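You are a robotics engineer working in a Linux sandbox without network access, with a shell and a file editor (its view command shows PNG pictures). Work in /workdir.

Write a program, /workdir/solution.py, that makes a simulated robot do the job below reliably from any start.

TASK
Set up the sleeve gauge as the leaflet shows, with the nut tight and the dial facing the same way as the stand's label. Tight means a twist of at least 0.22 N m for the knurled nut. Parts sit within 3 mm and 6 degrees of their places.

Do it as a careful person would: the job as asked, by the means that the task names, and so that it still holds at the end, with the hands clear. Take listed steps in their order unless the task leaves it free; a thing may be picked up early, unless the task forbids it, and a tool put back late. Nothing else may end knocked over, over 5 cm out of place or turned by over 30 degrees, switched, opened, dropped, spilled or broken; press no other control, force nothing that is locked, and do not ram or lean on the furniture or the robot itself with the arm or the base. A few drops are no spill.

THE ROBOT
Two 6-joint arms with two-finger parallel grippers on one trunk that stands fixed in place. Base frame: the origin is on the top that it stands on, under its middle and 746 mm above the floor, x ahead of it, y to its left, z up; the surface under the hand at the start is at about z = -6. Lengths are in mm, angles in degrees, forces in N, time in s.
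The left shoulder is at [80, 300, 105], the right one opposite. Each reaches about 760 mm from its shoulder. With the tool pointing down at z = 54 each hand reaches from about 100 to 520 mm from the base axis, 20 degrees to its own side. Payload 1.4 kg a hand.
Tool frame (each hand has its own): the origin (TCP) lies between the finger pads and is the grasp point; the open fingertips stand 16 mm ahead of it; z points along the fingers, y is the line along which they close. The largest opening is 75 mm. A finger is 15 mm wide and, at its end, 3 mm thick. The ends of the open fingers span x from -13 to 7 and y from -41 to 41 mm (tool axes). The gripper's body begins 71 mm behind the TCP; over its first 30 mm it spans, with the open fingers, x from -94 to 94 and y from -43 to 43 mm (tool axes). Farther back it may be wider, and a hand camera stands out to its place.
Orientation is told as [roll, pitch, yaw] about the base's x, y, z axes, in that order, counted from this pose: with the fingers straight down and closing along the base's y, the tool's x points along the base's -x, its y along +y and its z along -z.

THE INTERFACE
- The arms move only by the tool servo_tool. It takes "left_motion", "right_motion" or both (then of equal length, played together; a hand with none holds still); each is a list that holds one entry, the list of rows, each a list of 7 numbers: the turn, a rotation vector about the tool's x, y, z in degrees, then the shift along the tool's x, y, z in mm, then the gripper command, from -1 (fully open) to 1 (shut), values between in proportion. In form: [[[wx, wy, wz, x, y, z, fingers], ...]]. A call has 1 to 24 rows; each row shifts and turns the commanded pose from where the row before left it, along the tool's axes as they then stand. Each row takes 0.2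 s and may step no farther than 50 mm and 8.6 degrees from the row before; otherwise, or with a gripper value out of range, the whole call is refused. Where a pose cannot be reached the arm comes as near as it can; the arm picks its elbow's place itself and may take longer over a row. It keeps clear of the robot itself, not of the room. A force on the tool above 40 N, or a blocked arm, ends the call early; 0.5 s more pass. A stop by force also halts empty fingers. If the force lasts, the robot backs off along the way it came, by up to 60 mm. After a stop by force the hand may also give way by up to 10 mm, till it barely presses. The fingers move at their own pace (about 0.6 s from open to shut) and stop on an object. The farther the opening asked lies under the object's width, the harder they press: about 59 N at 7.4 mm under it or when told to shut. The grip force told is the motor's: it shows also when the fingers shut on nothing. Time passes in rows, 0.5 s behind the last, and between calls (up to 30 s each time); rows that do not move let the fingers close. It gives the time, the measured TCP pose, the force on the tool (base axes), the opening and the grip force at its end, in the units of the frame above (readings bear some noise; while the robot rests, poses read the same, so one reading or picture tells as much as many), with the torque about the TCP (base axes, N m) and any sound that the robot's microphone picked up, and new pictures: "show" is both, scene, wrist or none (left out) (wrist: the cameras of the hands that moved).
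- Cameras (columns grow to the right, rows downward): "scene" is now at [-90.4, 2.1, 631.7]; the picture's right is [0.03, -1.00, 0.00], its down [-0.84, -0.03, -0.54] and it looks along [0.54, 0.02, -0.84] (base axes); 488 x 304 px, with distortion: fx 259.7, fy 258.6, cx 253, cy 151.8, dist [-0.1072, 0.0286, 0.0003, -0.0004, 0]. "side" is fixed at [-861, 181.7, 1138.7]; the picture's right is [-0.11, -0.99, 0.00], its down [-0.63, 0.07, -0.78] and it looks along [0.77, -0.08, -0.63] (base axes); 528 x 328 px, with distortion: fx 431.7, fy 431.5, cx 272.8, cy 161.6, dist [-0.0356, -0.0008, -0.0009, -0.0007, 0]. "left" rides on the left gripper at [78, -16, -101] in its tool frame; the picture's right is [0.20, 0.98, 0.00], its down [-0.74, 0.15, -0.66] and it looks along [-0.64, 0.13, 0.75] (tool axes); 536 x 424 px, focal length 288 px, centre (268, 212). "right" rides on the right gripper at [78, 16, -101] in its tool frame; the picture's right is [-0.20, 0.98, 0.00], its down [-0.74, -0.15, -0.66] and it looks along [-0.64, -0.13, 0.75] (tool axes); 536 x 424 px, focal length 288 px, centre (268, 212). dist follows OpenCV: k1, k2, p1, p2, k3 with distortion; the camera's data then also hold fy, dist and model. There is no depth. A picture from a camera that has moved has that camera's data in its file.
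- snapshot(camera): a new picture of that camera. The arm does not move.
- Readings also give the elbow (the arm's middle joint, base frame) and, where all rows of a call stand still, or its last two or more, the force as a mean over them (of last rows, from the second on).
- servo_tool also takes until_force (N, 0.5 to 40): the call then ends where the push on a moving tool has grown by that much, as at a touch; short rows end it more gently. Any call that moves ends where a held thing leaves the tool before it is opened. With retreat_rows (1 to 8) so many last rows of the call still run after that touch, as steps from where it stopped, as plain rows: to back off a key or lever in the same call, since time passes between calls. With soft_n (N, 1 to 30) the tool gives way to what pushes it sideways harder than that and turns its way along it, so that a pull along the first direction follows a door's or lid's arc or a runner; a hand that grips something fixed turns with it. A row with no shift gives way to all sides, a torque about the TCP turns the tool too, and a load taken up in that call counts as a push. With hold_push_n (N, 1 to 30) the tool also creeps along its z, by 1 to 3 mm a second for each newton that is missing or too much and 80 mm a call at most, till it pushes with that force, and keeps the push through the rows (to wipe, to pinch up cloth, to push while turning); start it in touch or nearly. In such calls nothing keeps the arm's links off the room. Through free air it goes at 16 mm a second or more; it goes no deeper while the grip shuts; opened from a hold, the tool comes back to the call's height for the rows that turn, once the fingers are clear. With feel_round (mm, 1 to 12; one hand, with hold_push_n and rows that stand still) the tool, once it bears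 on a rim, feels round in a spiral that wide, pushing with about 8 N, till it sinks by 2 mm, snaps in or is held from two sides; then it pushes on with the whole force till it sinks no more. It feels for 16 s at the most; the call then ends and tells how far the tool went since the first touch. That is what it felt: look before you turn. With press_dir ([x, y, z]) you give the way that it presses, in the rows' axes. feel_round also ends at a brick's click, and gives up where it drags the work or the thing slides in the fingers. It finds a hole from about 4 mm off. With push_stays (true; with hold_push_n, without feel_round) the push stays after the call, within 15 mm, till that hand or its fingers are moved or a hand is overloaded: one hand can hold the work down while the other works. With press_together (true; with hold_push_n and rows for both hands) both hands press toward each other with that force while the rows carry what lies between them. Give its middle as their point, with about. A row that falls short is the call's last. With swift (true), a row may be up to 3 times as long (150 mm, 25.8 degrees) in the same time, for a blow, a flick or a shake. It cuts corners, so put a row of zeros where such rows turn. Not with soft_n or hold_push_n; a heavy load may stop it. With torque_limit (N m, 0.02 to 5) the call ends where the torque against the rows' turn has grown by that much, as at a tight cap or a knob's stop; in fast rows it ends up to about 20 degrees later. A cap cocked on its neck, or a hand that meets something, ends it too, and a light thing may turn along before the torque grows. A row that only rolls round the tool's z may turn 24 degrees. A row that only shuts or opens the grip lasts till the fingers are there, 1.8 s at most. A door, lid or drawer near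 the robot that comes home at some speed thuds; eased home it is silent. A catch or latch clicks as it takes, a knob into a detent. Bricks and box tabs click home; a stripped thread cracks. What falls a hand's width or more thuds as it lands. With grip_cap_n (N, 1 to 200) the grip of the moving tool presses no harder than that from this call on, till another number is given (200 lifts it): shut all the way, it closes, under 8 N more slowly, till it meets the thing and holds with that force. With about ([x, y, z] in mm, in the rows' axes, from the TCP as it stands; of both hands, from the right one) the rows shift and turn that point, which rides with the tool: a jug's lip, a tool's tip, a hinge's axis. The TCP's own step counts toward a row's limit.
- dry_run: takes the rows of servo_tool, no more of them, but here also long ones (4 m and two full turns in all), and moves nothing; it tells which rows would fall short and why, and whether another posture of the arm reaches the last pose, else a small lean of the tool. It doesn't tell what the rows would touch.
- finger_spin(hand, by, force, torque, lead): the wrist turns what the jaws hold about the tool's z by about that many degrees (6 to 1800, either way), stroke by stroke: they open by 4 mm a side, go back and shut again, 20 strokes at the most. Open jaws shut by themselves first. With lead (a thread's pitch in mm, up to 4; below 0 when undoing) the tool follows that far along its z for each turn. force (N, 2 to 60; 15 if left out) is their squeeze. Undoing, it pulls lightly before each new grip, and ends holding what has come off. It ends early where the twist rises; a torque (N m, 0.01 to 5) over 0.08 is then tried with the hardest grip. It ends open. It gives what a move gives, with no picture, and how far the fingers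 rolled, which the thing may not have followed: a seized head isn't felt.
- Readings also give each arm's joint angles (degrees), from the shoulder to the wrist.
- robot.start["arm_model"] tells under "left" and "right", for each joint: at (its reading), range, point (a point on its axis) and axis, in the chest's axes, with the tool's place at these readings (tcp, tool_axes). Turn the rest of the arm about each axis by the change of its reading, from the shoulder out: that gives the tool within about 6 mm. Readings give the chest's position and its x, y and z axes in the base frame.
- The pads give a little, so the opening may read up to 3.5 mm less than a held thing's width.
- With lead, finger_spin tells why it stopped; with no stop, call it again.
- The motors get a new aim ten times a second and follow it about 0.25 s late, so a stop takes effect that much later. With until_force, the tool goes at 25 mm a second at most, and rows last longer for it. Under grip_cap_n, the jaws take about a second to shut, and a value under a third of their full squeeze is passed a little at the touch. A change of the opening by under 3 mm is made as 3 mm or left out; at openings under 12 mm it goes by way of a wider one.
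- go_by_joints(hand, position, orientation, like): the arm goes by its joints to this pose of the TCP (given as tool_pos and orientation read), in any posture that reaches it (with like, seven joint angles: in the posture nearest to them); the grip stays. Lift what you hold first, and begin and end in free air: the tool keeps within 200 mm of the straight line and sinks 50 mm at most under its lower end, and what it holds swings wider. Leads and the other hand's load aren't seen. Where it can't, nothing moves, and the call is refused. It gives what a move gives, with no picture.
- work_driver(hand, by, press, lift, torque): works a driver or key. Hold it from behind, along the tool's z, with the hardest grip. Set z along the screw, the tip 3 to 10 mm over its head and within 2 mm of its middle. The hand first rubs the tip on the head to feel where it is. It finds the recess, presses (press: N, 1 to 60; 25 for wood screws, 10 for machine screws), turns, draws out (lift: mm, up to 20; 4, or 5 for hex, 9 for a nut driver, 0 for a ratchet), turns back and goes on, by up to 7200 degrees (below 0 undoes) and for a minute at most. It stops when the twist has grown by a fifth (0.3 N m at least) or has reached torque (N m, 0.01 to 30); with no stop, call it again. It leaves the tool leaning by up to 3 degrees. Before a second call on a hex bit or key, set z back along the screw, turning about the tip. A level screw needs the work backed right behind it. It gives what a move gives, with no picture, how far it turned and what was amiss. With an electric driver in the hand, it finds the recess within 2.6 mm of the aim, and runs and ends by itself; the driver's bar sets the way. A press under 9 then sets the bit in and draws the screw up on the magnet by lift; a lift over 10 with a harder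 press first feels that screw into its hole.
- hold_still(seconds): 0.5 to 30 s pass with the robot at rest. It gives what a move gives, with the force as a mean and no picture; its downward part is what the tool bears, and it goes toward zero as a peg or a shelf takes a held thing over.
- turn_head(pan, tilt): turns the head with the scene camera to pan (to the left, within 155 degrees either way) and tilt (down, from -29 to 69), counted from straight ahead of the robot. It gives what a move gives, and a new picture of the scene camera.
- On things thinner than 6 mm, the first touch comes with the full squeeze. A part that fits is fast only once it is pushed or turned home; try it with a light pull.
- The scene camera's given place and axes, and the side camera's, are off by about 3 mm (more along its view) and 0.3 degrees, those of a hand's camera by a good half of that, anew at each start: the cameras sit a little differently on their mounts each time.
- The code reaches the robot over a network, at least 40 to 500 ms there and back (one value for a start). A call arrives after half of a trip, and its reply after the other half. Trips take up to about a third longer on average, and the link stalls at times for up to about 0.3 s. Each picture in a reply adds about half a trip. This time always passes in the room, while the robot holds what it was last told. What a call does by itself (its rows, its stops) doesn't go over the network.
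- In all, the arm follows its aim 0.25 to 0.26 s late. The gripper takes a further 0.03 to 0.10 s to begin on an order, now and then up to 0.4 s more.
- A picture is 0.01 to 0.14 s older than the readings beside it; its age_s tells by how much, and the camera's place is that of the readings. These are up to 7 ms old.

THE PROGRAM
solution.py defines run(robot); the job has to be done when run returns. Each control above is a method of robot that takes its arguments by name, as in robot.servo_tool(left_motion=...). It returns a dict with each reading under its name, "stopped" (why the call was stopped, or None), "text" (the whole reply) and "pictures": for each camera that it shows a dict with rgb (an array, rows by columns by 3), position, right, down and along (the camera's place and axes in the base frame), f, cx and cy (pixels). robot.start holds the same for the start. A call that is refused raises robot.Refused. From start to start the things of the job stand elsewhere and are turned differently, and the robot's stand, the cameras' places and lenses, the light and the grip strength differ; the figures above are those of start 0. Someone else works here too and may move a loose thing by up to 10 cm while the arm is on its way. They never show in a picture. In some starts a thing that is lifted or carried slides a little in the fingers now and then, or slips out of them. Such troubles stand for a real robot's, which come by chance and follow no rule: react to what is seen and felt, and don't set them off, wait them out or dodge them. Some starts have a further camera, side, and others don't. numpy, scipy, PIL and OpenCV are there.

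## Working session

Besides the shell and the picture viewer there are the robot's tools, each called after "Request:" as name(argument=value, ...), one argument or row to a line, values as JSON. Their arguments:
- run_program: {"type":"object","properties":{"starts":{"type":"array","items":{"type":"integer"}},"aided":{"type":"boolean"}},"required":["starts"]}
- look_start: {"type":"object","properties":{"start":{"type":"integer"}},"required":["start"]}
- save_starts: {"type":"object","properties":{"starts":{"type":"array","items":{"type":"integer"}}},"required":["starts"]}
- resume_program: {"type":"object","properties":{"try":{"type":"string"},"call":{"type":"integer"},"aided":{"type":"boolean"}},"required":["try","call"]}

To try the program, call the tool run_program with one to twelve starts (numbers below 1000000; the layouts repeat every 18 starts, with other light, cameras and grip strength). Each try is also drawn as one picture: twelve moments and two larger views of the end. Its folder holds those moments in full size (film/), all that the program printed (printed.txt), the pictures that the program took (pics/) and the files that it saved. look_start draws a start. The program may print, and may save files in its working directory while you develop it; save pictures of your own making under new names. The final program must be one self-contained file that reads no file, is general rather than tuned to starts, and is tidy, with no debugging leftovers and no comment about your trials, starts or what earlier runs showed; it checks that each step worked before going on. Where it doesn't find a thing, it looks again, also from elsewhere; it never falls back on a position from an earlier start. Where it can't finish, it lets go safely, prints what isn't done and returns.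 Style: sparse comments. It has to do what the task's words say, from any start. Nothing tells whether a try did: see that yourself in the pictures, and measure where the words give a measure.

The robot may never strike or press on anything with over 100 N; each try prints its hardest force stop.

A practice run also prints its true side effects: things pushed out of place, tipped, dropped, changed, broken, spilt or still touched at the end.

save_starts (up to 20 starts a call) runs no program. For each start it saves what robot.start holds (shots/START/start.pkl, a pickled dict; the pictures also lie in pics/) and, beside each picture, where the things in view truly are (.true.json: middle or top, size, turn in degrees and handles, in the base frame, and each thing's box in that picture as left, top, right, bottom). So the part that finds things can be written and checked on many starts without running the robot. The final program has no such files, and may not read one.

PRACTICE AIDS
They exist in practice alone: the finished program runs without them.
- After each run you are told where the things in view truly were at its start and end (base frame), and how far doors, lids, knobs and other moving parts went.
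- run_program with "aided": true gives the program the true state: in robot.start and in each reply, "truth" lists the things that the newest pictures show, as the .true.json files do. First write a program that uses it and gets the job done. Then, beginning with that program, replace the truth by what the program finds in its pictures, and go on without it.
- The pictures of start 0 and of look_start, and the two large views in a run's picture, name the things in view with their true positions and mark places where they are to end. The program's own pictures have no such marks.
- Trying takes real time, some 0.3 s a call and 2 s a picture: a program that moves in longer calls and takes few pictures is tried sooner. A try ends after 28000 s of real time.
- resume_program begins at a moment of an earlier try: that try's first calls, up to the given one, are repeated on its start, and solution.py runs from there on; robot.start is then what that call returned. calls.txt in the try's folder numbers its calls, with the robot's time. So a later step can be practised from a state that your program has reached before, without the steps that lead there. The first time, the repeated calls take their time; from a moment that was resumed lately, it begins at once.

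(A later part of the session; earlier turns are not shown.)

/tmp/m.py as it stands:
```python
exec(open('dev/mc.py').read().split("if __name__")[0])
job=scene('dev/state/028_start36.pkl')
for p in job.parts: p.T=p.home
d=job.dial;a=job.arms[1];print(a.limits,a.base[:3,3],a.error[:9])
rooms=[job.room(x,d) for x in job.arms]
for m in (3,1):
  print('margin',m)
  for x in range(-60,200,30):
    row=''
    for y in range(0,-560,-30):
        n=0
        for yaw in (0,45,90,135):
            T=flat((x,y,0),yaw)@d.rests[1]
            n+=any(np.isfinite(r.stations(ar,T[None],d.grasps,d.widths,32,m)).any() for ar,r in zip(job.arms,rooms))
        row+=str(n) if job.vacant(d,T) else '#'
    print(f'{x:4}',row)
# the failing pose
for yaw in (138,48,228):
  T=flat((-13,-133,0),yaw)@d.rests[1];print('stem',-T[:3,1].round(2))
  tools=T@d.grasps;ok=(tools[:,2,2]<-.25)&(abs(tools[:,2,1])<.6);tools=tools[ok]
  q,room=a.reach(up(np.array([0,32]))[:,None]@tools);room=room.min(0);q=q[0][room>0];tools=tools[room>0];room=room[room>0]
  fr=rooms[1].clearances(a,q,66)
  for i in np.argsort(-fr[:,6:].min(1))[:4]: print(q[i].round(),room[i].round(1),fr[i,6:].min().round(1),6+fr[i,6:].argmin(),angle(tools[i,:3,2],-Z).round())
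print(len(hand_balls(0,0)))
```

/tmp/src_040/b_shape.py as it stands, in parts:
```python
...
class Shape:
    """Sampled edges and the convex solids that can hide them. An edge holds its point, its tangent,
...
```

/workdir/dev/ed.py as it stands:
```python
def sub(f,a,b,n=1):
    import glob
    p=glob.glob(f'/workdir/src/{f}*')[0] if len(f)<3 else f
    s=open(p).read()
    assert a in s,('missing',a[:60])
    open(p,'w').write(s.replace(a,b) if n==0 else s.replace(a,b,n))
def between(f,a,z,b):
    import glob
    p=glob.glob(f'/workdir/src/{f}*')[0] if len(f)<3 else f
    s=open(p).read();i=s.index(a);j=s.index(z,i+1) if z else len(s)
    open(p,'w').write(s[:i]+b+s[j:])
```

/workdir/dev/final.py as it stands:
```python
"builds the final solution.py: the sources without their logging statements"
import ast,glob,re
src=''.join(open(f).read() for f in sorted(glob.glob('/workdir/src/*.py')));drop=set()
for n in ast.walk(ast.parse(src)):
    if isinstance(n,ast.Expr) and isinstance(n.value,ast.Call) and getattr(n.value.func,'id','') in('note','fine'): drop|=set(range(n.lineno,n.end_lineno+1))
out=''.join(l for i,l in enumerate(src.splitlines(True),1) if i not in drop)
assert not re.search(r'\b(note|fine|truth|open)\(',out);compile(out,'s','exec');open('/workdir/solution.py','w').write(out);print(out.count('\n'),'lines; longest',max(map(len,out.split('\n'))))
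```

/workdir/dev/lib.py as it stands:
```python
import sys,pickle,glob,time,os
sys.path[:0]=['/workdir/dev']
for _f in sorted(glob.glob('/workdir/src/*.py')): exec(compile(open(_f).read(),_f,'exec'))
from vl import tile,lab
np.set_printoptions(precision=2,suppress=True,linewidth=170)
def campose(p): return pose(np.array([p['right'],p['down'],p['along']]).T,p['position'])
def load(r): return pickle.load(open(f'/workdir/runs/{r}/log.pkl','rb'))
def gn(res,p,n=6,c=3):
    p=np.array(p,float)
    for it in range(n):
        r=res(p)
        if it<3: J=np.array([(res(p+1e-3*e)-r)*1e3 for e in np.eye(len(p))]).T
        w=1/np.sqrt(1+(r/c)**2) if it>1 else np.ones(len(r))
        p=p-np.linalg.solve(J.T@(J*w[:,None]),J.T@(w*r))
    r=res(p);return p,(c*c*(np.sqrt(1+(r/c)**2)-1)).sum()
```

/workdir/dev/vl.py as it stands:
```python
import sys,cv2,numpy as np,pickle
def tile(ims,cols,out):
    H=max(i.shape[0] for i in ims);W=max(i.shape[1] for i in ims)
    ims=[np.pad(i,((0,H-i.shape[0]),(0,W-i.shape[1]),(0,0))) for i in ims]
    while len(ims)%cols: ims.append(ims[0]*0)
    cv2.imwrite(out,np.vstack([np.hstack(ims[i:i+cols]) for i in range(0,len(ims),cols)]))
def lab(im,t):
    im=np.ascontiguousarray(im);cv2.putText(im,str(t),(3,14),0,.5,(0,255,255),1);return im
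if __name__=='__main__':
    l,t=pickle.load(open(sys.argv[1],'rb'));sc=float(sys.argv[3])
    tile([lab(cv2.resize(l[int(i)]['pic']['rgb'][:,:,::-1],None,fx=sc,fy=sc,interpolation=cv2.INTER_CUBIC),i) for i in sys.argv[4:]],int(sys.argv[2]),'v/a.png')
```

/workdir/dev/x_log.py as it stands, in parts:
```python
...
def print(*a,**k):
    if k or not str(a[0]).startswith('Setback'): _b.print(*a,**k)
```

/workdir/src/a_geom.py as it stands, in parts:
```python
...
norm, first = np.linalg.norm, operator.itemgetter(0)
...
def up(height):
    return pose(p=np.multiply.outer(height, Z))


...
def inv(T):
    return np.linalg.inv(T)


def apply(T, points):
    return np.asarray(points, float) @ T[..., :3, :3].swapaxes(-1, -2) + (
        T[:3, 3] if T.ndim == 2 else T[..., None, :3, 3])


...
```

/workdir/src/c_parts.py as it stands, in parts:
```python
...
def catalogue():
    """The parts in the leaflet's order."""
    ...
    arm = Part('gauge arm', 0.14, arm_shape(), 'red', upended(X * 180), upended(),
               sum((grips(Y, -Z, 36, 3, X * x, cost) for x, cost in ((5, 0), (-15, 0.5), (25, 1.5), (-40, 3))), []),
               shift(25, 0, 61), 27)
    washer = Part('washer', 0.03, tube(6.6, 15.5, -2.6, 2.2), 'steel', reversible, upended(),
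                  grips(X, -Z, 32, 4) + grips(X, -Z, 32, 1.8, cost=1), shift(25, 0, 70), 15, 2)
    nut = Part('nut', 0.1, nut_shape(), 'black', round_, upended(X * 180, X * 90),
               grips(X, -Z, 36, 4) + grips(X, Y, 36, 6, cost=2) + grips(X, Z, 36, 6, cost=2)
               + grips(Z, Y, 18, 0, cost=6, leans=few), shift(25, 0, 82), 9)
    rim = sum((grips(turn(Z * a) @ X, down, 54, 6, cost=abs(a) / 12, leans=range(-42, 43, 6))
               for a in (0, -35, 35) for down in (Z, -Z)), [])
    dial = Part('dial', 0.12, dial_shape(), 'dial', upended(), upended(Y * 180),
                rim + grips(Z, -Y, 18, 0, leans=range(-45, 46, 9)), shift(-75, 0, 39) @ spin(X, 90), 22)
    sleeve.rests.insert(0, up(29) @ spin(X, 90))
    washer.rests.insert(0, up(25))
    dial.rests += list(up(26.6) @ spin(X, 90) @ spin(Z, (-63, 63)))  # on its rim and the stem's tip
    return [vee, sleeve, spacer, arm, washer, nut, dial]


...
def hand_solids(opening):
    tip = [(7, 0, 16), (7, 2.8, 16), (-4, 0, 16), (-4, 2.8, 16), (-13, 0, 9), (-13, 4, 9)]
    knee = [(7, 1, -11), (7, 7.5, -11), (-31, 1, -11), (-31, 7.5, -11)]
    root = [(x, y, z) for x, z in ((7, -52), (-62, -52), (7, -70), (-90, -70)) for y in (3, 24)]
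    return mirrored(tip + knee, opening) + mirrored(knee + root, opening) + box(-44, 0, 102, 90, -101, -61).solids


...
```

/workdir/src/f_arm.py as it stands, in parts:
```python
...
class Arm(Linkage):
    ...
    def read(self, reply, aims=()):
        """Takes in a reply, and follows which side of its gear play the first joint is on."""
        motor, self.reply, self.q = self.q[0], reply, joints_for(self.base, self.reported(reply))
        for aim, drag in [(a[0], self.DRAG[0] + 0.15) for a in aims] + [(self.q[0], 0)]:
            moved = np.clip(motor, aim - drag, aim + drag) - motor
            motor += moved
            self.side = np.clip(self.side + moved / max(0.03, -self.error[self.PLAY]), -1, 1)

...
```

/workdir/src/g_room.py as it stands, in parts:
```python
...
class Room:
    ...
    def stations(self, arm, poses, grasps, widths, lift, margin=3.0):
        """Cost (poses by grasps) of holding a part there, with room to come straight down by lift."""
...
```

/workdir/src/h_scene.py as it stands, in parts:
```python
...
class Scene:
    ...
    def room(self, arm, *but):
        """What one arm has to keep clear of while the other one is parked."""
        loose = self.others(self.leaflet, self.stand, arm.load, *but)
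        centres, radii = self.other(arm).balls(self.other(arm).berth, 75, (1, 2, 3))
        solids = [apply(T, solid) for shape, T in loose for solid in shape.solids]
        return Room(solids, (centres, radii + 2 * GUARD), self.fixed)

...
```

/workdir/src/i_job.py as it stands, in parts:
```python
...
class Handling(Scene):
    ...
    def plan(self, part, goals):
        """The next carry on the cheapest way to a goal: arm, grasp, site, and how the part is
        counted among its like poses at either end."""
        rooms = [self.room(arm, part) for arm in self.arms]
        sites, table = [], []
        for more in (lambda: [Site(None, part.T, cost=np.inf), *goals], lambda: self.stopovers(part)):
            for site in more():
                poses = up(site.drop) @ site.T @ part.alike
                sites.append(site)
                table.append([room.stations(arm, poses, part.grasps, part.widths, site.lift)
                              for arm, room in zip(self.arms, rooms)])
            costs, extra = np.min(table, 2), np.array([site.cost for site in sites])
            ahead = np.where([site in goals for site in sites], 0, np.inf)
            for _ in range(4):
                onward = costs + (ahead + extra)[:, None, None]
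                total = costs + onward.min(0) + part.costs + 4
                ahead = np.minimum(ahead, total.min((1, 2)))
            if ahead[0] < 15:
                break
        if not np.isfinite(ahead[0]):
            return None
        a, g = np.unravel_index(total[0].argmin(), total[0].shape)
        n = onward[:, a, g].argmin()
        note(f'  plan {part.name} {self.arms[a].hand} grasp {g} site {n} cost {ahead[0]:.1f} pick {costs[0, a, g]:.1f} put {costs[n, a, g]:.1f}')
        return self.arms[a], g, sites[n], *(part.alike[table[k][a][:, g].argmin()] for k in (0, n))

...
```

View /workdir/v/a.png

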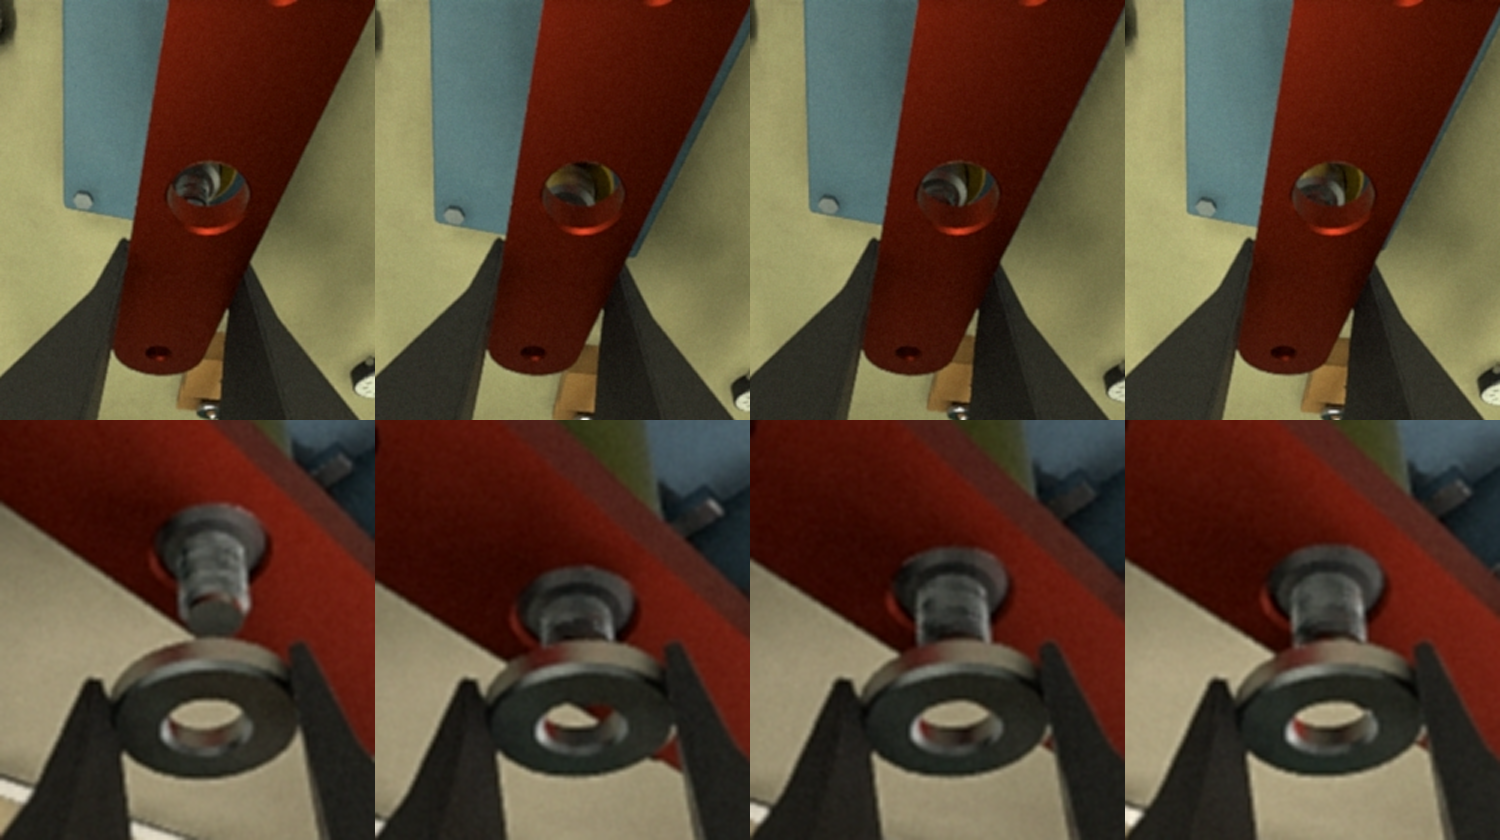

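```bash
cd /workdir && python - <<'E'
import sys;sys.path.insert(0,'dev')
from ed import *
sub('c',"for a in (0, -35, 35) for down","for a in (0, -35, 35, -55, 55) for down")
sub('c',"cost=abs(a) / 12,","cost=(a / 20) ** 2,")
sub('i',"""        sites, table = [], []
""","""        sites, table = [], []
        leeway = np.clip(4 - len(part.letdowns), 0, 3)
""")
sub('i',"""                poses = up(site.drop) @ site.T @ part.alike
                sites.append(site)
                table.append([room.stations(arm, poses, part.grasps, part.widths, site.lift)
""","""                poses, margin = up(site.drop) @ site.T @ part.alike, 3 if sites else leeway
                sites.append(site)
                table.append([room.stations(arm, poses, part.grasps, part.widths, site.lift, margin)
""")
E
sed -i 's/for m in (3,1)/for m in (3,0)/' /tmp/m.py; OMP_NUM_THREADS=1 timeout 550 python /tmp/m.py
```

```text
[[-148.  -88.  -88. -178.  -88. -118.]
 [ 173.  118.   85.   -2.   88.  118.]] [  60.  -300.   105.1] [  0.4    0.17   0.01  -3.96  -1.71   2.61 -16.41   3.83   4.28]
margin 3
 -60 ##02444444334444444
 -30 ###1444100000344444
   0 ###0432000###244444
  30 ##033300#####004444
  60 34444300#####004444
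  90 444444200###0004444
 120 4444444200000044444
 150 4444444444234444444
 180 4444444444444444444
margin 0
 -60 ##04444444444444444
 -30 ###3444420022444444
   0 ###0443000###444444
  30 ##344300#####144444
  60 34444420#####034444
  90 444444410###0144444
 120 4444444420000444444
 150 4444444444444444444
 180 4444444444444444444
stem [ 0.67  0.74 -0.  ]
[114. -32.  64. -49. -10. -32.] 20.6 8.0 21 24.0
[118. -39.  68. -50. -15. -35.] 16.8 6.0 34 30.0
[145.  14.  44. -28. -24.  39.] 18.3 4.2 24 36.0
[142.   8.  46. -31. -20.  44.] 20.2 4.0 31 30.0
stem [ 0.74 -0.67 -0.  ]
[114. -32.  64. -49. -10. -32.] 20.6 8.0 21 24.0
[118. -39.  68. -50. -15. -35.] 16.8 6.0 34 30.0
[145.  14.  44. -28. -24.  39.] 18.3 4.2 24 36.0
[142.   8.  46. -31. -20.  44.] 20.2 4.0 31 30.0
stem [-0.74  0.67 -0.  ]
[114. -32.  64. -49. -10. -32.] 20.6 8.0 21 24.0
[118. -39.  68. -50. -15. -35.] 16.8 6.0 34 30.0
[145.  14.  44. -28. -24.  39.] 18.3 4.2 24 36.0
[142.   8.  46. -31. -20.  44.] 20.2 4.0 31 30.0
52
```

```bash
cd /workdir && cat > /tmp/g.py <<'E'
exec(open('dev/lib.py').read())
d=catalogue()[-1];pts=d.shape.edges[:,:3];pts=pts[norm(pts[:,:2],axis=1)>27.5]
for w in (53.2,70):
  S=Shape([],hand_solids(w))
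  for k,a in enumerate((0,-35,35,-55,55)):
    for sd in (0,1):
      r=[]
      for g in d.grasps[k*60+sd*15:k*60+sd*15+15]:
        l=apply(inv(g),pts);r.append(min((l@p[:,:3].T+p[:,3]).max(1).min() for p in S.planes))
      if a>=0: print(w,a,sd,np.array(r).round(0).astype(int))
E
python /tmp/g.py
```

```text
53.2 0 0 [20 20 19 19 19 19 19 19 19 19 19 19 19 19 19]
53.2 0 1 [20 19 19 19 19 19 19 19 19 19 19 19 19 19 19]
53.2 35 0 [7 7 8 9 9 9 8 7 6 6 4 4 4 4 4]
53.2 35 1 [-4 -2  0  2  2  3  4  4  5  6  7  8  9 10 10]
53.2 55 0 [ 1  1  1  1  1  2  2  1  0  0 -1 -2 -2 -3 -3]
53.2 55 1 [-3 -3 -3 -3 -2 -2 -2 -2 -1  0  0  1  1  2  2]
70 0 0 [28 28 28 28 28 28 28 27 27 27 27 27 27 27 27]
70 0 1 [28 28 28 28 27 27 27 27 27 27 27 27 27 27 27]
70 35 0 [11 11 12 12 12 12 12 12 12 12 11 11 10 10 10]
70 35 1 [ 4  4  4  6  8  9 10 10 10 10 11 11 12 12 12]
70 55 0 [4 4 4 5 5 5 5 4 4 4 4 4 4 4 4]
70 55 1 [-3 -3 -3 -1  0  2  3  4  4  4  4  4  4  5  5]
```

```bash
cd /workdir && sed -i 's/(0, -35, 35, -55, 55)/(0, -35, 35, -52, 52)/' src/c_parts.py && sed -i 's/for m in (3,0)/for m in ()/' /tmp/m.py && OMP_NUM_THREADS=1 python /tmp/m.py | tail -6; dev/b; python -c "import solution"; rm -f notes.txt
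```

```text
stem [-0.74  0.67 -0.  ]
[117. -40.  69. -51. -13. -31.] 16.4 8.0 34 30.0
[113. -33.  65. -49.  -9. -28.] 20.3 6.2 49 24.0
[144.  15.  43. -27. -23.  38.] 17.4 4.2 24 36.0
[ 67.   8.  52. -34.  32. -54.] 22.8 3.0 15 36.0
52
```

Request:
run_program(
  starts=[360013,27000,81008,50013],
  aided=true,
)

```text
start 360013: the program ran to its end; ended at 1412 s after 929 calls; force stops 0; side effects: none; picture: runs/056_start360013/film.png
truly, at the start (base frame, mm): vee block middle [290.0, 181.0, 7.0], turned -156.0 degrees; test sleeve middle [246.0, 312.0, 21.0], turned -109.0 degrees; brass spacer middle [371.0, 36.0, 20.0], turned 19.0 degrees; gauge arm middle [34.0, -144.0, -2.0], turned -149.0 degrees; thick washer middle [402.0, -257.0, 17.0], turned -52.0 degrees; dial gauge middle [181.0, -50.0, 14.0], turned 64.0 degrees; knurled nut middle [421.0, -19.0, 1.0], turned -22.0 degrees; dial holder middle [377.0, -225.0, 7.0], turned -52.0 degrees; sleeve rest middle [246.0, 312.0, 3.0], turned -109.0 degrees; leaflet middle [610.0, 7.0, 125.0], turned -97.0 degrees
truly, at the end (base frame, mm): vee block middle [262.0, 39.0, 29.0], turned -82.0 degrees; test sleeve middle [262.0, 39.0, 47.0], turned -82.0 degrees; brass spacer middle [272.0, -34.0, 42.0], turned 7.0 degrees; gauge arm middle [271.0, -22.0, 75.0], turned -82.0 degrees; thick washer middle [272.0, -34.0, 84.0], turned 117.0 degrees; dial gauge middle [262.0, 40.0, 104.0], turned -82.0 degrees; knurled nut middle [272.0, -35.0, 96.0], turned 29.0 degrees; sleeve rest middle [246.0, 312.0, 3.0], turned -109.0 degrees; dial holder middle [377.0, -225.0, 7.0], turned -52.0 degrees
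The gauge is set up.

start 27000: the program ran to its end; ended at 1591 s after 913 calls; force stops 0; side effects: none; picture: runs/056_start27000/film.png
truly, at the start (base frame, mm): vee block middle [450.0, 109.0, 14.0], turned 19.0 degrees; test sleeve middle [322.0, 353.0, 28.0], turned -45.0 degrees; brass spacer middle [315.0, 273.0, 26.0], turned -175.0 degrees; gauge arm middle [178.0, -161.0, 5.0], turned 176.0 degrees; thick washer middle [454.0, -256.0, 24.0], turned -74.0 degrees; dial gauge middle [592.0, -152.0, 8.0], turned 57.0 degrees; knurled nut middle [201.0, 28.0, 8.0], turned -16.0 degrees; sleeve rest middle [322.0, 353.0, 10.0], turned -45.0 degrees; dial holder middle [443.0, -218.0, 14.0], turned -74.0 degrees; leaflet middle [633.0, 154.0, 131.0], turned -75.0 degrees
truly, at the end (base frame, mm): vee block middle [294.0, 111.0, 36.0], turned 100.0 degrees; test sleeve middle [295.0, 111.0, 53.0], turned -80.0 degrees; brass spacer middle [307.0, 37.0, 48.0], turned 128.0 degrees; gauge arm middle [305.0, 49.0, 82.0], turned -80.0 degrees; thick washer middle [308.0, 37.0, 91.0], turned 74.0 degrees; dial gauge middle [294.0, 111.0, 111.0], turned -79.0 degrees; knurled nut middle [307.0, 37.0, 103.0], turned 53.0 degrees; sleeve rest middle [322.0, 353.0, 10.0], turned -45.0 degrees; dial holder middle [443.0, -218.0, 14.0], turned -74.0 degrees
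The gauge is set up.

start 81008: the program ran to its end; ended at 1488 s after 997 calls; force stops 0; side effects: none; picture: runs/056_start81008/film.png
truly, at the start (base frame, mm): vee block middle [123.0, 172.0, 9.0], turned 137.0 degrees; test sleeve middle [197.0, 337.0, 23.0], turned -112.0 degrees; brass spacer middle [322.0, 205.0, 22.0], turned 82.0 degrees; gauge arm middle [188.0, -125.0, 0.0], turned -62.0 degrees; thick washer middle [475.0, -200.0, 19.0], turned -60.0 degrees; dial gauge middle [289.0, -193.0, 3.0], turned -123.0 degrees; knurled nut middle [167.0, 6.0, 3.0], turned 68.0 degrees; dial holder middle [455.0, -166.0, 9.0], turned -60.0 degrees; sleeve rest middle [197.0, 337.0, 5.0], turned -112.0 degrees; leaflet middle [600.0, 135.0, 127.0], turned -68.0 degrees
truly, at the end (base frame, mm): vee block middle [287.0, 102.0, 31.0], turned 103.0 degrees; test sleeve middle [286.0, 102.0, 49.0], turned -77.0 degrees; brass spacer middle [304.0, 29.0, 44.0], turned 60.0 degrees; gauge arm middle [301.0, 40.0, 77.0], turned -77.0 degrees; thick washer middle [304.0, 29.0, 86.0], turned 53.0 degrees; dial gauge middle [287.0, 101.0, 107.0], turned -76.0 degrees; knurled nut middle [304.0, 28.0, 98.0], turned 129.0 degrees; sleeve rest middle [197.0, 336.0, 5.0], turned -113.0 degrees; dial holder middle [455.0, -166.0, 9.0], turned -60.0 degrees
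The gauge is set up.

start 50013: the program ran to its end; ended at 1388 s after 883 calls; force stops 0; side effects: none; picture: runs/056_start50013/film.png
truly, at the start (base frame, mm): vee block middle [409.0, 332.0, 14.0], turned -178.0 degrees; test sleeve middle [251.0, 251.0, 28.0], turned -85.0 degrees; brass spacer middle [156.0, 126.0, 27.0], turned 109.0 degrees; gauge arm middle [190.0, -156.0, 5.0], turned -101.0 degrees; thick washer middle [342.0, -297.0, 24.0], turned -88.0 degrees; dial gauge middle [445.0, -49.0, 8.0], turned 94.0 degrees; knurled nut middle [416.0, 85.0, 8.0], turned 112.0 degrees; dial holder middle [341.0, -257.0, 14.0], turned -88.0 degrees; sleeve rest middle [251.0, 251.0, 10.0], turned -85.0 degrees; leaflet middle [645.0, 65.0, 132.0], turned -76.0 degrees
truly, at the end (base frame, mm): vee block middle [267.0, 74.0, 36.0], turned 101.0 degrees; test sleeve middle [268.0, 75.0, 54.0], turned -79.0 degrees; brass spacer middle [282.0, 1.0, 49.0], turned 77.0 degrees; gauge arm middle [279.0, 13.0, 82.0], turned -79.0 degrees; thick washer middle [282.0, 1.0, 91.0], turned -73.0 degrees; dial gauge middle [267.0, 74.0, 111.0], turned -78.0 degrees; knurled nut middle [282.0, 1.0, 103.0], turned 144.0 degrees; sleeve rest middle [251.0, 252.0, 10.0], turned -85.0 degrees; dial holder middle [341.0, -257.0, 14.0], turned -88.0 degrees
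The gauge is set up.
```

```bash
cd /workdir && dev/s 056; C=$(dev/n 056_start360013 | grep "== dial" | sed 's/\[\([0-9]*\).*/\1/'); echo $C; dev/hy 056_start360013 $C dial; sed -n '946,962p' runs/054_start360013/calls.txt | tr '\n' ';'
```

```text
27000  |vee:L!26!aL |sle:L |spa:L |gau:R |was:R |nut:L(165,t6.0) |dia:RsL!96!aL [913/108] cpu158
50013  |vee:L!27!aL!31!aL |sle:L |spa:L |gau:L |was:R |nut:L(180,t6.0) |dia:RsL [883/112] cpu147
81008  |vee:R |sle:L |spa:L |gau:L!55!aL!64!aL |was:R |nut:L(155,t18.0) |dia:LsL [997/119] cpu184
360013  |vee:L |sle:L |spa:R |gau:R |was:R |nut:R(180,t6.0) |dia:RsL [929/125] cpu107
27000 [112/26] left slip;27000 [512/82] pull 130 1.4;27000 [818/96] left slip;360013 [569/99] pull 145 1.2;50013 [115/27] left slip;50013 [140/31] vee block is not where it was seen;50013 [541/91] pull 150 2.3;81008 [303/55] gauge arm is not where it was seen;81008 [346/64] left slip;81008 [541/91] pull 120 10.0;81008 [575/93] pull 120 9.8;81008 [609/95] pull 120 0.9;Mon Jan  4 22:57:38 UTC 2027
778
946 1565.7 s servo_tool;947 1566.6 s servo_tool;948 1571.1 s go_by_joints;949 1572.0 s go_by_joints;950 1572.7 s dry_run;951 1575.7 s servo_tool;952 1578.7 s servo_tool;953 1579.5 s servo_tool;954 1580.1 s dry_run;955 1582.7 s servo_tool;956 1583.5 s servo_tool;957 1585.6 s dry_run;958 1589.4 s servo_tool;959 1593.2 s servo_tool;960 1594.1 s servo_tool;961 1598.5 s go_by_joints;962 1599.5 s go_by_joints;
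```

Request:
resume_program(
  try="054_start360013",
  call=953,
  aided=true,
)

```text
start 360013: the program ran to its end; ended at 1971 s after 219 calls; force stops 0; side effects: none; picture: runs/057_start360013/film.png
truly, at the start (base frame, mm): vee block middle [290.0, 181.0, 7.0], turned -156.0 degrees; test sleeve middle [246.0, 312.0, 21.0], turned -109.0 degrees; brass spacer middle [371.0, 36.0, 20.0], turned 19.0 degrees; gauge arm middle [34.0, -144.0, -2.0], turned -149.0 degrees; thick washer middle [402.0, -257.0, 17.0], turned -52.0 degrees; dial gauge middle [181.0, -50.0, 14.0], turned 64.0 degrees; knurled nut middle [421.0, -19.0, 1.0], turned -22.0 degrees; dial holder middle [377.0, -225.0, 7.0], turned -52.0 degrees; sleeve rest middle [246.0, 312.0, 3.0], turned -109.0 degrees; leaflet middle [610.0, 7.0, 125.0], turned -97.0 degrees
truly, at the end (base frame, mm): vee block middle [262.0, 39.0, 29.0], turned -82.0 degrees; test sleeve middle [261.0, 39.0, 47.0], turned -82.0 degrees; brass spacer middle [273.0, -34.0, 42.0], turned 3.0 degrees; gauge arm middle [271.0, -22.0, 75.0], turned -82.0 degrees; thick washer middle [273.0, -34.0, 84.0], turned 91.0 degrees; dial gauge middle [262.0, 40.0, 104.0], turned -82.0 degrees; knurled nut middle [272.0, -35.0, 96.0], turned 27.0 degrees; sleeve rest middle [246.0, 312.0, 3.0], turned -109.0 degrees; dial holder middle [377.0, -225.0, 7.0], turned -52.0 degrees
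dial True
```

```bash
cd /workdir && dev/n 057_start360013 | grep -E "lead|plan|SETBACK|width|grasp miss|votes" | cut -c1-110; dev/n 056_start81008 | sed -n '/== nut/,/strokes/p' | grep -v "~" | cut -c1-120 | tail -32
```

```text
[15/3] lead dial [176 -57 27.] 0.10 0.10 True
[28/7] lead dial [-7 -129 9.] 0.52 0.52 True
[28/7] votes dial [-1.5 -1.1]
[28/7] plan dial right grasp 268 site 19 cost 35.9 pick 3.6 put 2.2
[40/9] SETBACK the right arm fell short
[53/11] lead dial [-7 -128 9.] 0.55 0.55 True
[53/11] votes dial [1.5 1.3]
[53/11] plan dial right grasp 266 site 161 cost 35.9 pick 2.5 put 1.2
[54/11] plan dial left grasp 193 site 114 cost 37.0 pick 3.6 put 3.5
[71/13] grasp miss [0.1 -0.1 -0.1 -0.1 0.5 0.6] tilt 36.0
[72/13] width 52.9
[97/17] lead dial [474 306 9.] 0.61 0.61 True
[97/17] votes dial [1.7 2.]
[97/17] plan dial left grasp 29 site 236 cost 17.1 pick 2.6 put 2.7
[111/19] grasp miss [-0.2 0.7 0.2 0.3 -0.1 -0.5] tilt 41.0
[112/19] width 53.0
[147/24] lead dial [261 40 122.] 0.72 0.72 True
[154/26] votes dial [0 0 2 2.]
[154/26] plan dial left grasp 317 site 1 cost 4.8 pick 0.4 put 0.4
[167/28] grasp miss [-0.2 -0.3 0 0 -0.1 0.8] tilt 9.0
[168/28] width 17.6
[214/35] votes dial [0 0 2 2.]
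[493/86] votes nut [0 1.9 2.]
[493/86] plan nut left grasp 27 site 1 cost 4.9 pick 0.5 put 0.5
[504/87] sight nut 0.47 n161 [0 0 -0.1 0.9 0.1 0.7] 
[506/88] sight nut 0.46 n170 [0 0 -0.1 0.1 0.4 0.8] 
[509/88] grasp miss [0.6 0.3 0.2 0 -0.5 -0.5] tilt 11.0
[510/88] width 34.2
[513/89] hold nut 0.53 n0 [0.47, 0.42] [0 0 0 0.3 0 0.2] 
[516/90] hold nut 0.46 n0 [0.14, 0.37] [-0.1 -1 0 2.1 -0.3 1.7] 
[516/90] sight stand 0.49 n314 [0 0 -0.1 1.6 0.4 -0.3] 
[516/90] off [0.2 -0.7 -0.8 -6.1 -1.1 19.1]
[523/91] hold nut 0.48 n0 [0.44, 0.39] [0 -0.3 0 0.1 -0.1 0.2] 
[523/91] sight stand 0.47 n301 [-0.2 0.1 0 0.4 -0.4 -0.5] 
[523/91] off [0 -0.2 -0.3 1.3 0.7 4.]
[529/91] lowered nut 2.5 [0.6 -0.4 2.5] tilt 10.0
[541/91] pull 120 10.0 [1.4 -2 -0.2] [-3.6 0.7 12.4]
[546/92] hold nut 0.47 n0 [0.44, 0.38] [0.1 -0.3 0 -0.1 0.1 -0.] 
[546/92] sight stand 0.48 n294 [-0.1 0 0 1.3 0.4 -0.5] 
[546/92] off [0 -0.1 -0.7 -3.7 -2.8 21.6]
[549/93] hold nut 0.49 n0 [0.44, 0.39] [0 -0.1 0 0 -0.1 0.1] 
[549/93] sight stand 0.47 n325 [-0.1 0 -0.1 0.1 -0.3 -0.3] 
[549/93] off [0.4 0.5 0 1.2 0.3 4.4]
[563/93] lowered nut 2.2 [1.1 -1 2.2] tilt 10.0
[575/93] pull 120 9.8 [-2.4 2 -3.1] [-3.7 2.6 12.2]
[580/94] hold nut 0.48 n0 [0.43, 0.38] [0 0 0 -0.2 0.1 -0.1] 
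[580/94] sight stand 0.49 n303 [-0.1 0 0 1 0.3 -0.1] 
[580/94] off [0.2 0.4 -0.6 -3.6 -0.1 21.4]
[584/95] hold nut 0.50 n0 [0.45, 0.39] [0 0 0 0 0 0.1] 
[584/95] sight stand 0.48 n319 [-0.2 0 0 0.2 -0.3 -0.2] 
[584/95] off [0.4 0 0.1 0.4 0.5 4.3]
[596/95] lowered nut 1.4 [-0.3 0.2 1.4] tilt 10.0
[609/95] pull 120 0.9 [2.7 -1.6 -7.1] [-1 1 1.9]
[613/95] strokes left 155 tilt 18.0 first 120
```

```bash
cd /workdir && python dev/final.py && python dev/un.py; python -c "import solution"; cp solution.py dev/final_058.py; diff dev/final_053.py solution.py
```

```text
1985 lines; longest 120
unused def run 1978
407,408c407,408
<     rim = sum((grips(turn(Z * a) @ X, down, 54, 6, cost=abs(a) / 12, leans=range(-42, 43, 6))
<                for a in (0, -35, 35) for down in (Z, -Z)), [])
---
>     rim = sum((grips(turn(Z * a) @ X, down, 54, 6, cost=(a / 20) ** 2, leans=range(-42, 43, 6))
>                for a in (0, -35, 35, -52, 52) for down in (Z, -Z)), [])
1608a1609
>         leeway = np.clip(4 - len(part.letdowns), 0, 3)
1611c1612
<                 poses = up(site.drop) @ site.T @ part.alike
---
>                 poses, margin = up(site.drop) @ site.T @ part.alike, 3 if sites else leeway
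1613c1614
<                 table.append([room.stations(arm, poses, part.grasps, part.widths, site.lift)
---
>                 table.append([room.stations(arm, poses, part.grasps, part.widths, site.lift, margin)
```

Request:
run_program(
  starts=[1803,1804,1807,1811,1813],
)

```text
start 1803: the program ran to its end; ended at 1289 s after 793 calls; force stops 0; side effects: none; picture: runs/058_start1803/film.png
truly, at the start (base frame, mm): vee block middle [533.0, 299.0, 7.0], turned -2.0 degrees; test sleeve middle [346.0, 218.0, 20.0], turned -136.0 degrees; brass spacer middle [467.0, -49.0, 19.0], turned 49.0 degrees; gauge arm middle [229.0, -332.0, -2.0], turned 17.0 degrees; thick washer middle [375.0, -241.0, 17.0], turned -108.0 degrees; dial gauge middle [427.0, 69.0, 1.0], turned -148.0 degrees; knurled nut middle [179.0, 127.0, 1.0], turned -15.0 degrees; sleeve rest middle [346.0, 218.0, 3.0], turned -136.0 degrees; dial holder middle [387.0, -203.0, 7.0], turned -108.0 degrees; leaflet middle [619.0, -142.0, 124.0], turned -109.0 degrees
truly, at the end (base frame, mm): vee block middle [303.0, 40.0, 29.0], turned -102.0 degrees; test sleeve middle [304.0, 40.0, 46.0], turned -102.0 degrees; brass spacer middle [287.0, -33.0, 41.0], turned 64.0 degrees; gauge arm middle [290.0, -20.0, 75.0], turned -102.0 degrees; dial gauge middle [304.0, 41.0, 104.0], turned -103.0 degrees; knurled nut middle [287.0, -33.0, 96.0], turned -3.0 degrees; sleeve rest middle [347.0, 218.0, 3.0], turned -136.0 degrees; dial holder middle [387.0, -203.0, 7.0], turned -108.0 degrees
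The gauge is set up.

start 1804: the program ran to its end; ended at 1196 s after 788 calls; force stops 0; side effects: none; picture: runs/058_start1804/film.png
truly, at the start (base frame, mm): vee block middle [307.0, 212.0, 6.0], turned 96.0 degrees; test sleeve middle [205.0, 177.0, 19.0], turned -86.0 degrees; brass spacer middle [354.0, 22.0, 18.0], turned -65.0 degrees; gauge arm middle [111.0, -89.0, -3.0], turned -91.0 degrees; thick washer middle [459.0, -284.0, 16.0], turned -90.0 degrees; dial gauge middle [272.0, -189.0, 0.0], turned 62.0 degrees; knurled nut middle [315.0, -313.0, 0.0], turned -142.0 degrees; dial holder middle [459.0, -244.0, 6.0], turned -90.0 degrees; leaflet middle [543.0, 157.0, 123.0], turned -61.0 degrees; sleeve rest middle [205.0, 177.0, 2.0], turned -86.0 degrees
truly, at the end (base frame, mm): vee block middle [232.0, 23.0, 28.0], turned 103.0 degrees; test sleeve middle [232.0, 23.0, 45.0], turned 103.0 degrees; brass spacer middle [248.0, -49.0, 40.0], turned -54.0 degrees; gauge arm middle [246.0, -37.0, 74.0], turned -78.0 degrees; thick washer middle [248.0, -50.0, 82.0], turned 67.0 degrees; dial gauge middle [233.0, 24.0, 103.0], turned -78.0 degrees; knurled nut middle [248.0, -49.0, 94.0], turned -63.0 degrees; sleeve rest middle [205.0, 178.0, 2.0], turned -86.0 degrees; dial holder middle [458.0, -244.0, 6.0], turned -90.0 degrees; leaflet middle [543.0, 157.0, 123.0], turned -61.0 degrees
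The gauge is set up.

start 1807: the program ran to its end; ended at 1114 s after 774 calls; force stops 0; side effects: none; picture: runs/058_start1807/film.png
truly, at the start (base frame, mm): vee block middle [328.0, 175.0, 9.0], turned 143.0 degrees; test sleeve middle [154.0, 231.0, 23.0], turned -22.0 degrees; brass spacer middle [535.0, -51.0, 22.0], turned 35.0 degrees; gauge arm middle [405.0, -298.0, 0.0], turned 108.0 degrees; thick washer middle [512.0, -298.0, 19.0], turned -70.0 degrees; dial gauge middle [285.0, -370.0, 3.0], turned -36.0 degrees; knurled nut middle [531.0, -149.0, 3.0], turned 107.0 degrees; dial holder middle [498.0, -260.0, 9.0], turned -70.0 degrees; sleeve rest middle [154.0, 231.0, 5.0], turned -22.0 degrees; leaflet middle [644.0, 97.0, 127.0], turned -63.0 degrees
truly, at the end (base frame, mm): vee block middle [282.0, -8.0, 31.0], turned -60.0 degrees; test sleeve middle [282.0, -8.0, 49.0], turned 120.0 degrees; brass spacer middle [320.0, -72.0, 44.0], turned 24.0 degrees; gauge arm middle [314.0, -62.0, 77.0], turned -60.0 degrees; thick washer middle [320.0, -72.0, 86.0], turned 25.0 degrees; dial gauge middle [283.0, -8.0, 107.0], turned -61.0 degrees; knurled nut middle [320.0, -72.0, 98.0], turned 170.0 degrees; sleeve rest middle [153.0, 232.0, 5.0], turned -22.0 degrees; dial holder middle [498.0, -260.0, 9.0], turned -70.0 degrees
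The gauge is set up.

start 1811: the program ran to its end; ended at 1320 s after 895 calls; force stops 0; side effects: none; picture: runs/058_start1811/film.png
truly, at the start (base frame, mm): vee block middle [465.0, 389.0, 7.0], turned 173.0 degrees; test sleeve middle [565.0, 328.0, 20.0], turned -179.0 degrees; brass spacer middle [636.0, 161.0, 19.0], turned -14.0 degrees; gauge arm middle [233.0, 115.0, -2.0], turned 145.0 degrees; thick washer middle [230.0, -54.0, 17.0], turned -150.0 degrees; dial gauge middle [571.0, 63.0, 1.0], turned -53.0 degrees; knurled nut middle [462.0, 19.0, 1.0], turned 137.0 degrees; dial holder middle [264.0, -34.0, 7.0], turned -150.0 degrees; leaflet middle [669.0, -91.0, 124.0], turned -149.0 degrees; sleeve rest middle [565.0, 328.0, 3.0], turned -179.0 degrees
truly, at the end (base frame, mm): vee block middle [511.0, 201.0, 29.0], turned 31.0 degrees; test sleeve middle [511.0, 201.0, 46.0], turned 31.0 degrees; brass spacer middle [447.0, 161.0, 41.0], turned 5.0 degrees; gauge arm middle [457.0, 167.0, 75.0], turned -149.0 degrees; thick washer middle [446.0, 161.0, 83.0], turned -36.0 degrees; dial gauge middle [511.0, 200.0, 104.0], turned -149.0 degrees; knurled nut middle [447.0, 161.0, 95.0], turned 164.0 degrees; sleeve rest middle [565.0, 329.0, 3.0], turned -179.0 degrees; dial holder middle [265.0, -34.0, 7.0], turned -149.0 degrees
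The gauge is set up.

start 1813: the program ran to its end; ended at 1984 s after 1023 calls; force stops 0; side effects: none; picture: runs/058_start1813/film.png
truly, at the start (base frame, mm): vee block middle [290.0, 181.0, 7.0], turned -156.0 degrees; test sleeve middle [246.0, 312.0, 21.0], turned -109.0 degrees; brass spacer middle [371.0, 36.0, 20.0], turned 19.0 degrees; gauge arm middle [34.0, -144.0, -2.0], turned -149.0 degrees; thick washer middle [402.0, -257.0, 17.0], turned -52.0 degrees; dial gauge middle [181.0, -50.0, 15.0], turned 64.0 degrees; dial holder middle [377.0, -225.0, 7.0], turned -52.0 degrees; sleeve rest middle [246.0, 312.0, 3.0], turned -109.0 degrees; leaflet middle [610.0, 7.0, 125.0], turned -97.0 degrees
truly, at the end (base frame, mm): vee block middle [261.0, 40.0, 29.0], turned -81.0 degrees; test sleeve middle [260.0, 40.0, 47.0], turned -81.0 degrees; brass spacer middle [272.0, -34.0, 42.0], turned -123.0 degrees; gauge arm middle [271.0, -22.0, 75.0], turned -82.0 degrees; thick washer middle [272.0, -35.0, 84.0], turned 116.0 degrees; dial gauge middle [262.0, 39.0, 105.0], turned -82.0 degrees; knurled nut middle [272.0, -35.0, 96.0], turned 27.0 degrees; sleeve rest middle [246.0, 312.0, 3.0], turned -109.0 degrees; dial holder middle [377.0, -225.0, 7.0], turned -52.0 degrees
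Setback: the left arm stopped in row 9 (left hand): the held thing left the tool; the commanded pose is now the measured one
Setback: the right arm stopped in row 5 (right hand): the held thing left the tool; the commanded pose is now the measured one
The gauge is set up.
```

Request:
run_program(
  starts=[5400,5402,5408,5412,5417],
)

```text
start 5400: the program ran to its end; ended at 1732 s after 919 calls; force stops 0; side effects: none; picture: runs/059_start5400/film.png
truly, at the start (base frame, mm): vee block middle [450.0, 109.0, 6.0], turned 19.0 degrees; test sleeve middle [322.0, 353.0, 20.0], turned -45.0 degrees; brass spacer middle [315.0, 273.0, 19.0], turned -175.0 degrees; gauge arm middle [178.0, -161.0, -3.0], turned 176.0 degrees; thick washer middle [454.0, -256.0, 16.0], turned -74.0 degrees; dial gauge middle [592.0, -152.0, 0.0], turned 57.0 degrees; knurled nut middle [201.0, 28.0, 0.0], turned -16.0 degrees; sleeve rest middle [322.0, 353.0, 2.0], turned -45.0 degrees; dial holder middle [443.0, -218.0, 6.0], turned -74.0 degrees; leaflet middle [633.0, 154.0, 124.0], turned -75.0 degrees
truly, at the end (base frame, mm): vee block middle [295.0, 111.0, 28.0], turned 100.0 degrees; test sleeve middle [294.0, 111.0, 46.0], turned -80.0 degrees; brass spacer middle [307.0, 37.0, 41.0], turned 136.0 degrees; gauge arm middle [305.0, 49.0, 74.0], turned -80.0 degrees; thick washer middle [308.0, 37.0, 83.0], turned -54.0 degrees; dial gauge middle [295.0, 111.0, 104.0], turned -80.0 degrees; knurled nut middle [307.0, 37.0, 95.0], turned 57.0 degrees; sleeve rest middle [322.0, 353.0, 2.0], turned -45.0 degrees; dial holder middle [443.0, -218.0, 6.0], turned -74.0 degrees
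Setback: the left arm stopped in row 5 (left hand): the held thing left the tool; the commanded pose is now the measured one
Setback: the right arm stopped in row 8 (right hand): the held thing left the tool; the commanded pose is now the measured one
Setback: the right arm stopped in row 6 (right hand): the held thing left the tool; the commanded pose is now the measured one
The gauge is set up.

start 5402: the program ran to its end; ended at 1217 s after 796 calls; force stops 0; side effects: none; picture: runs/059_start5402/film.png
truly, at the start (base frame, mm): vee block middle [275.0, 216.0, 10.0], turned 164.0 degrees; test sleeve middle [373.0, 306.0, 24.0], turned -113.0 degrees; brass spacer middle [188.0, 154.0, 23.0], turned 86.0 degrees; gauge arm middle [259.0, -311.0, 1.0], turned -35.0 degrees; thick washer middle [446.0, -147.0, 20.0], turned -55.0 degrees; dial gauge middle [109.0, 84.0, 4.0], turned 123.0 degrees; knurled nut middle [392.0, 120.0, 4.0], turned 49.0 degrees; sleeve rest middle [373.0, 306.0, 6.0], turned -113.0 degrees; dial holder middle [423.0, -114.0, 10.0], turned -55.0 degrees; leaflet middle [642.0, 121.0, 128.0], turned -73.0 degrees
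truly, at the end (base frame, mm): vee block middle [271.0, 80.0, 32.0], turned 103.0 degrees; test sleeve middle [271.0, 80.0, 50.0], turned -77.0 degrees; brass spacer middle [289.0, 7.0, 45.0], turned 46.0 degrees; gauge arm middle [286.0, 19.0, 78.0], turned -77.0 degrees; thick washer middle [288.0, 7.0, 87.0], turned 62.0 degrees; dial gauge middle [272.0, 79.0, 107.0], turned -76.0 degrees; knurled nut middle [289.0, 7.0, 99.0], turned 75.0 degrees; sleeve rest middle [372.0, 305.0, 6.0], turned -113.0 degrees; dial holder middle [423.0, -114.0, 10.0], turned -55.0 degrees
The gauge is set up.

start 5408: the program ran to its end; ended at 1374 s after 860 calls; force stops 0; side effects: none; picture: runs/059_start5408/film.png
truly, at the start (base frame, mm): vee block middle [123.0, 172.0, 9.0], turned 137.0 degrees; test sleeve middle [197.0, 337.0, 23.0], turned -112.0 degrees; brass spacer middle [322.0, 205.0, 22.0], turned 82.0 degrees; gauge arm middle [188.0, -125.0, 0.0], turned -62.0 degrees; thick washer middle [475.0, -200.0, 19.0], turned -60.0 degrees; dial gauge middle [289.0, -193.0, 3.0], turned -123.0 degrees; knurled nut middle [167.0, 6.0, 3.0], turned 68.0 degrees; dial holder middle [455.0, -166.0, 9.0], turned -60.0 degrees; sleeve rest middle [197.0, 337.0, 5.0], turned -112.0 degrees; leaflet middle [600.0, 135.0, 127.0], turned -68.0 degrees
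truly, at the end (base frame, mm): vee block middle [287.0, 101.0, 31.0], turned 104.0 degrees; test sleeve middle [286.0, 101.0, 49.0], turned -76.0 degrees; brass spacer middle [304.0, 28.0, 44.0], turned 91.0 degrees; gauge arm middle [301.0, 40.0, 77.0], turned -77.0 degrees; thick washer middle [304.0, 28.0, 86.0], turned 36.0 degrees; dial gauge middle [288.0, 102.0, 106.0], turned -77.0 degrees; knurled nut middle [304.0, 28.0, 98.0], turned 127.0 degrees; sleeve rest middle [196.0, 335.0, 5.0], turned -112.0 degrees; dial holder middle [455.0, -166.0, 9.0], turned -60.0 degrees
The gauge is set up.

start 5412: the program ran to its end; ended at 1393 s after 869 calls; force stops 0; side effects: none; picture: runs/059_start5412/film.png
truly, at the start (base frame, mm): vee block middle [148.0, 257.0, 11.0], turned -2.0 degrees; test sleeve middle [401.0, 244.0, 25.0], turned -102.0 degrees; brass spacer middle [236.0, 201.0, 23.0], turned -52.0 degrees; gauge arm middle [206.0, -151.0, 2.0], turned 16.0 degrees; thick washer middle [471.0, -240.0, 21.0], turned -65.0 degrees; dial gauge middle [598.0, -253.0, 5.0], turned -99.0 degrees; knurled nut middle [505.0, -57.0, 5.0], turned -161.0 degrees; sleeve rest middle [401.0, 244.0, 7.0], turned -102.0 degrees; dial holder middle [454.0, -204.0, 11.0], turned -65.0 degrees; leaflet middle [702.0, 53.0, 128.0], turned -85.0 degrees
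truly, at the end (base frame, mm): vee block middle [319.0, 106.0, 33.0], turned -80.0 degrees; test sleeve middle [319.0, 106.0, 50.0], turned -80.0 degrees; brass spacer middle [331.0, 32.0, 45.0], turned -63.0 degrees; gauge arm middle [329.0, 44.0, 79.0], turned -80.0 degrees; thick washer middle [332.0, 32.0, 88.0], turned 36.0 degrees; dial gauge middle [318.0, 105.0, 108.0], turned -81.0 degrees; knurled nut middle [331.0, 32.0, 100.0], turned -122.0 degrees; sleeve rest middle [401.0, 243.0, 7.0], turned -102.0 degrees; dial holder middle [454.0, -204.0, 11.0], turned -65.0 degrees
Setback: the right arm stopped in row 5 (right hand): the held thing left the tool; the commanded pose is now the measured one
The gauge is set up.

start 5417: the program ran to its end; ended at 1347 s after 814 calls; force stops 0; side effects: none; picture: runs/059_start5417/film.png
truly, at the start (base frame, mm): vee block middle [148.0, 54.0, 13.0], turned 90.0 degrees; test sleeve middle [437.0, 317.0, 27.0], turned -115.0 degrees; brass spacer middle [322.0, 170.0, 26.0], turned -165.0 degrees; gauge arm middle [486.0, 2.0, 4.0], turned 72.0 degrees; thick washer middle [382.0, -280.0, 23.0], turned -97.0 degrees; dial gauge middle [179.0, -138.0, 7.0], turned -165.0 degrees; knurled nut middle [531.0, -202.0, 7.0], turned -36.0 degrees; sleeve rest middle [437.0, 317.0, 9.0], turned -115.0 degrees; dial holder middle [387.0, -240.0, 13.0], turned -97.0 degrees; leaflet middle [669.0, 126.0, 131.0], turned -73.0 degrees
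truly, at the end (base frame, mm): vee block middle [320.0, 47.0, 35.0], turned 104.0 degrees; test sleeve middle [320.0, 47.0, 53.0], turned -76.0 degrees; brass spacer middle [339.0, -26.0, 48.0], turned 171.0 degrees; gauge arm middle [336.0, -14.0, 81.0], turned -76.0 degrees; dial gauge middle [320.0, 47.0, 111.0], turned -76.0 degrees; knurled nut middle [338.0, -26.0, 102.0], turned 39.0 degrees; sleeve rest middle [438.0, 317.0, 9.0], turned -115.0 degrees; dial holder middle [387.0, -241.0, 13.0], turned -98.0 degrees
The gauge is set up.
```

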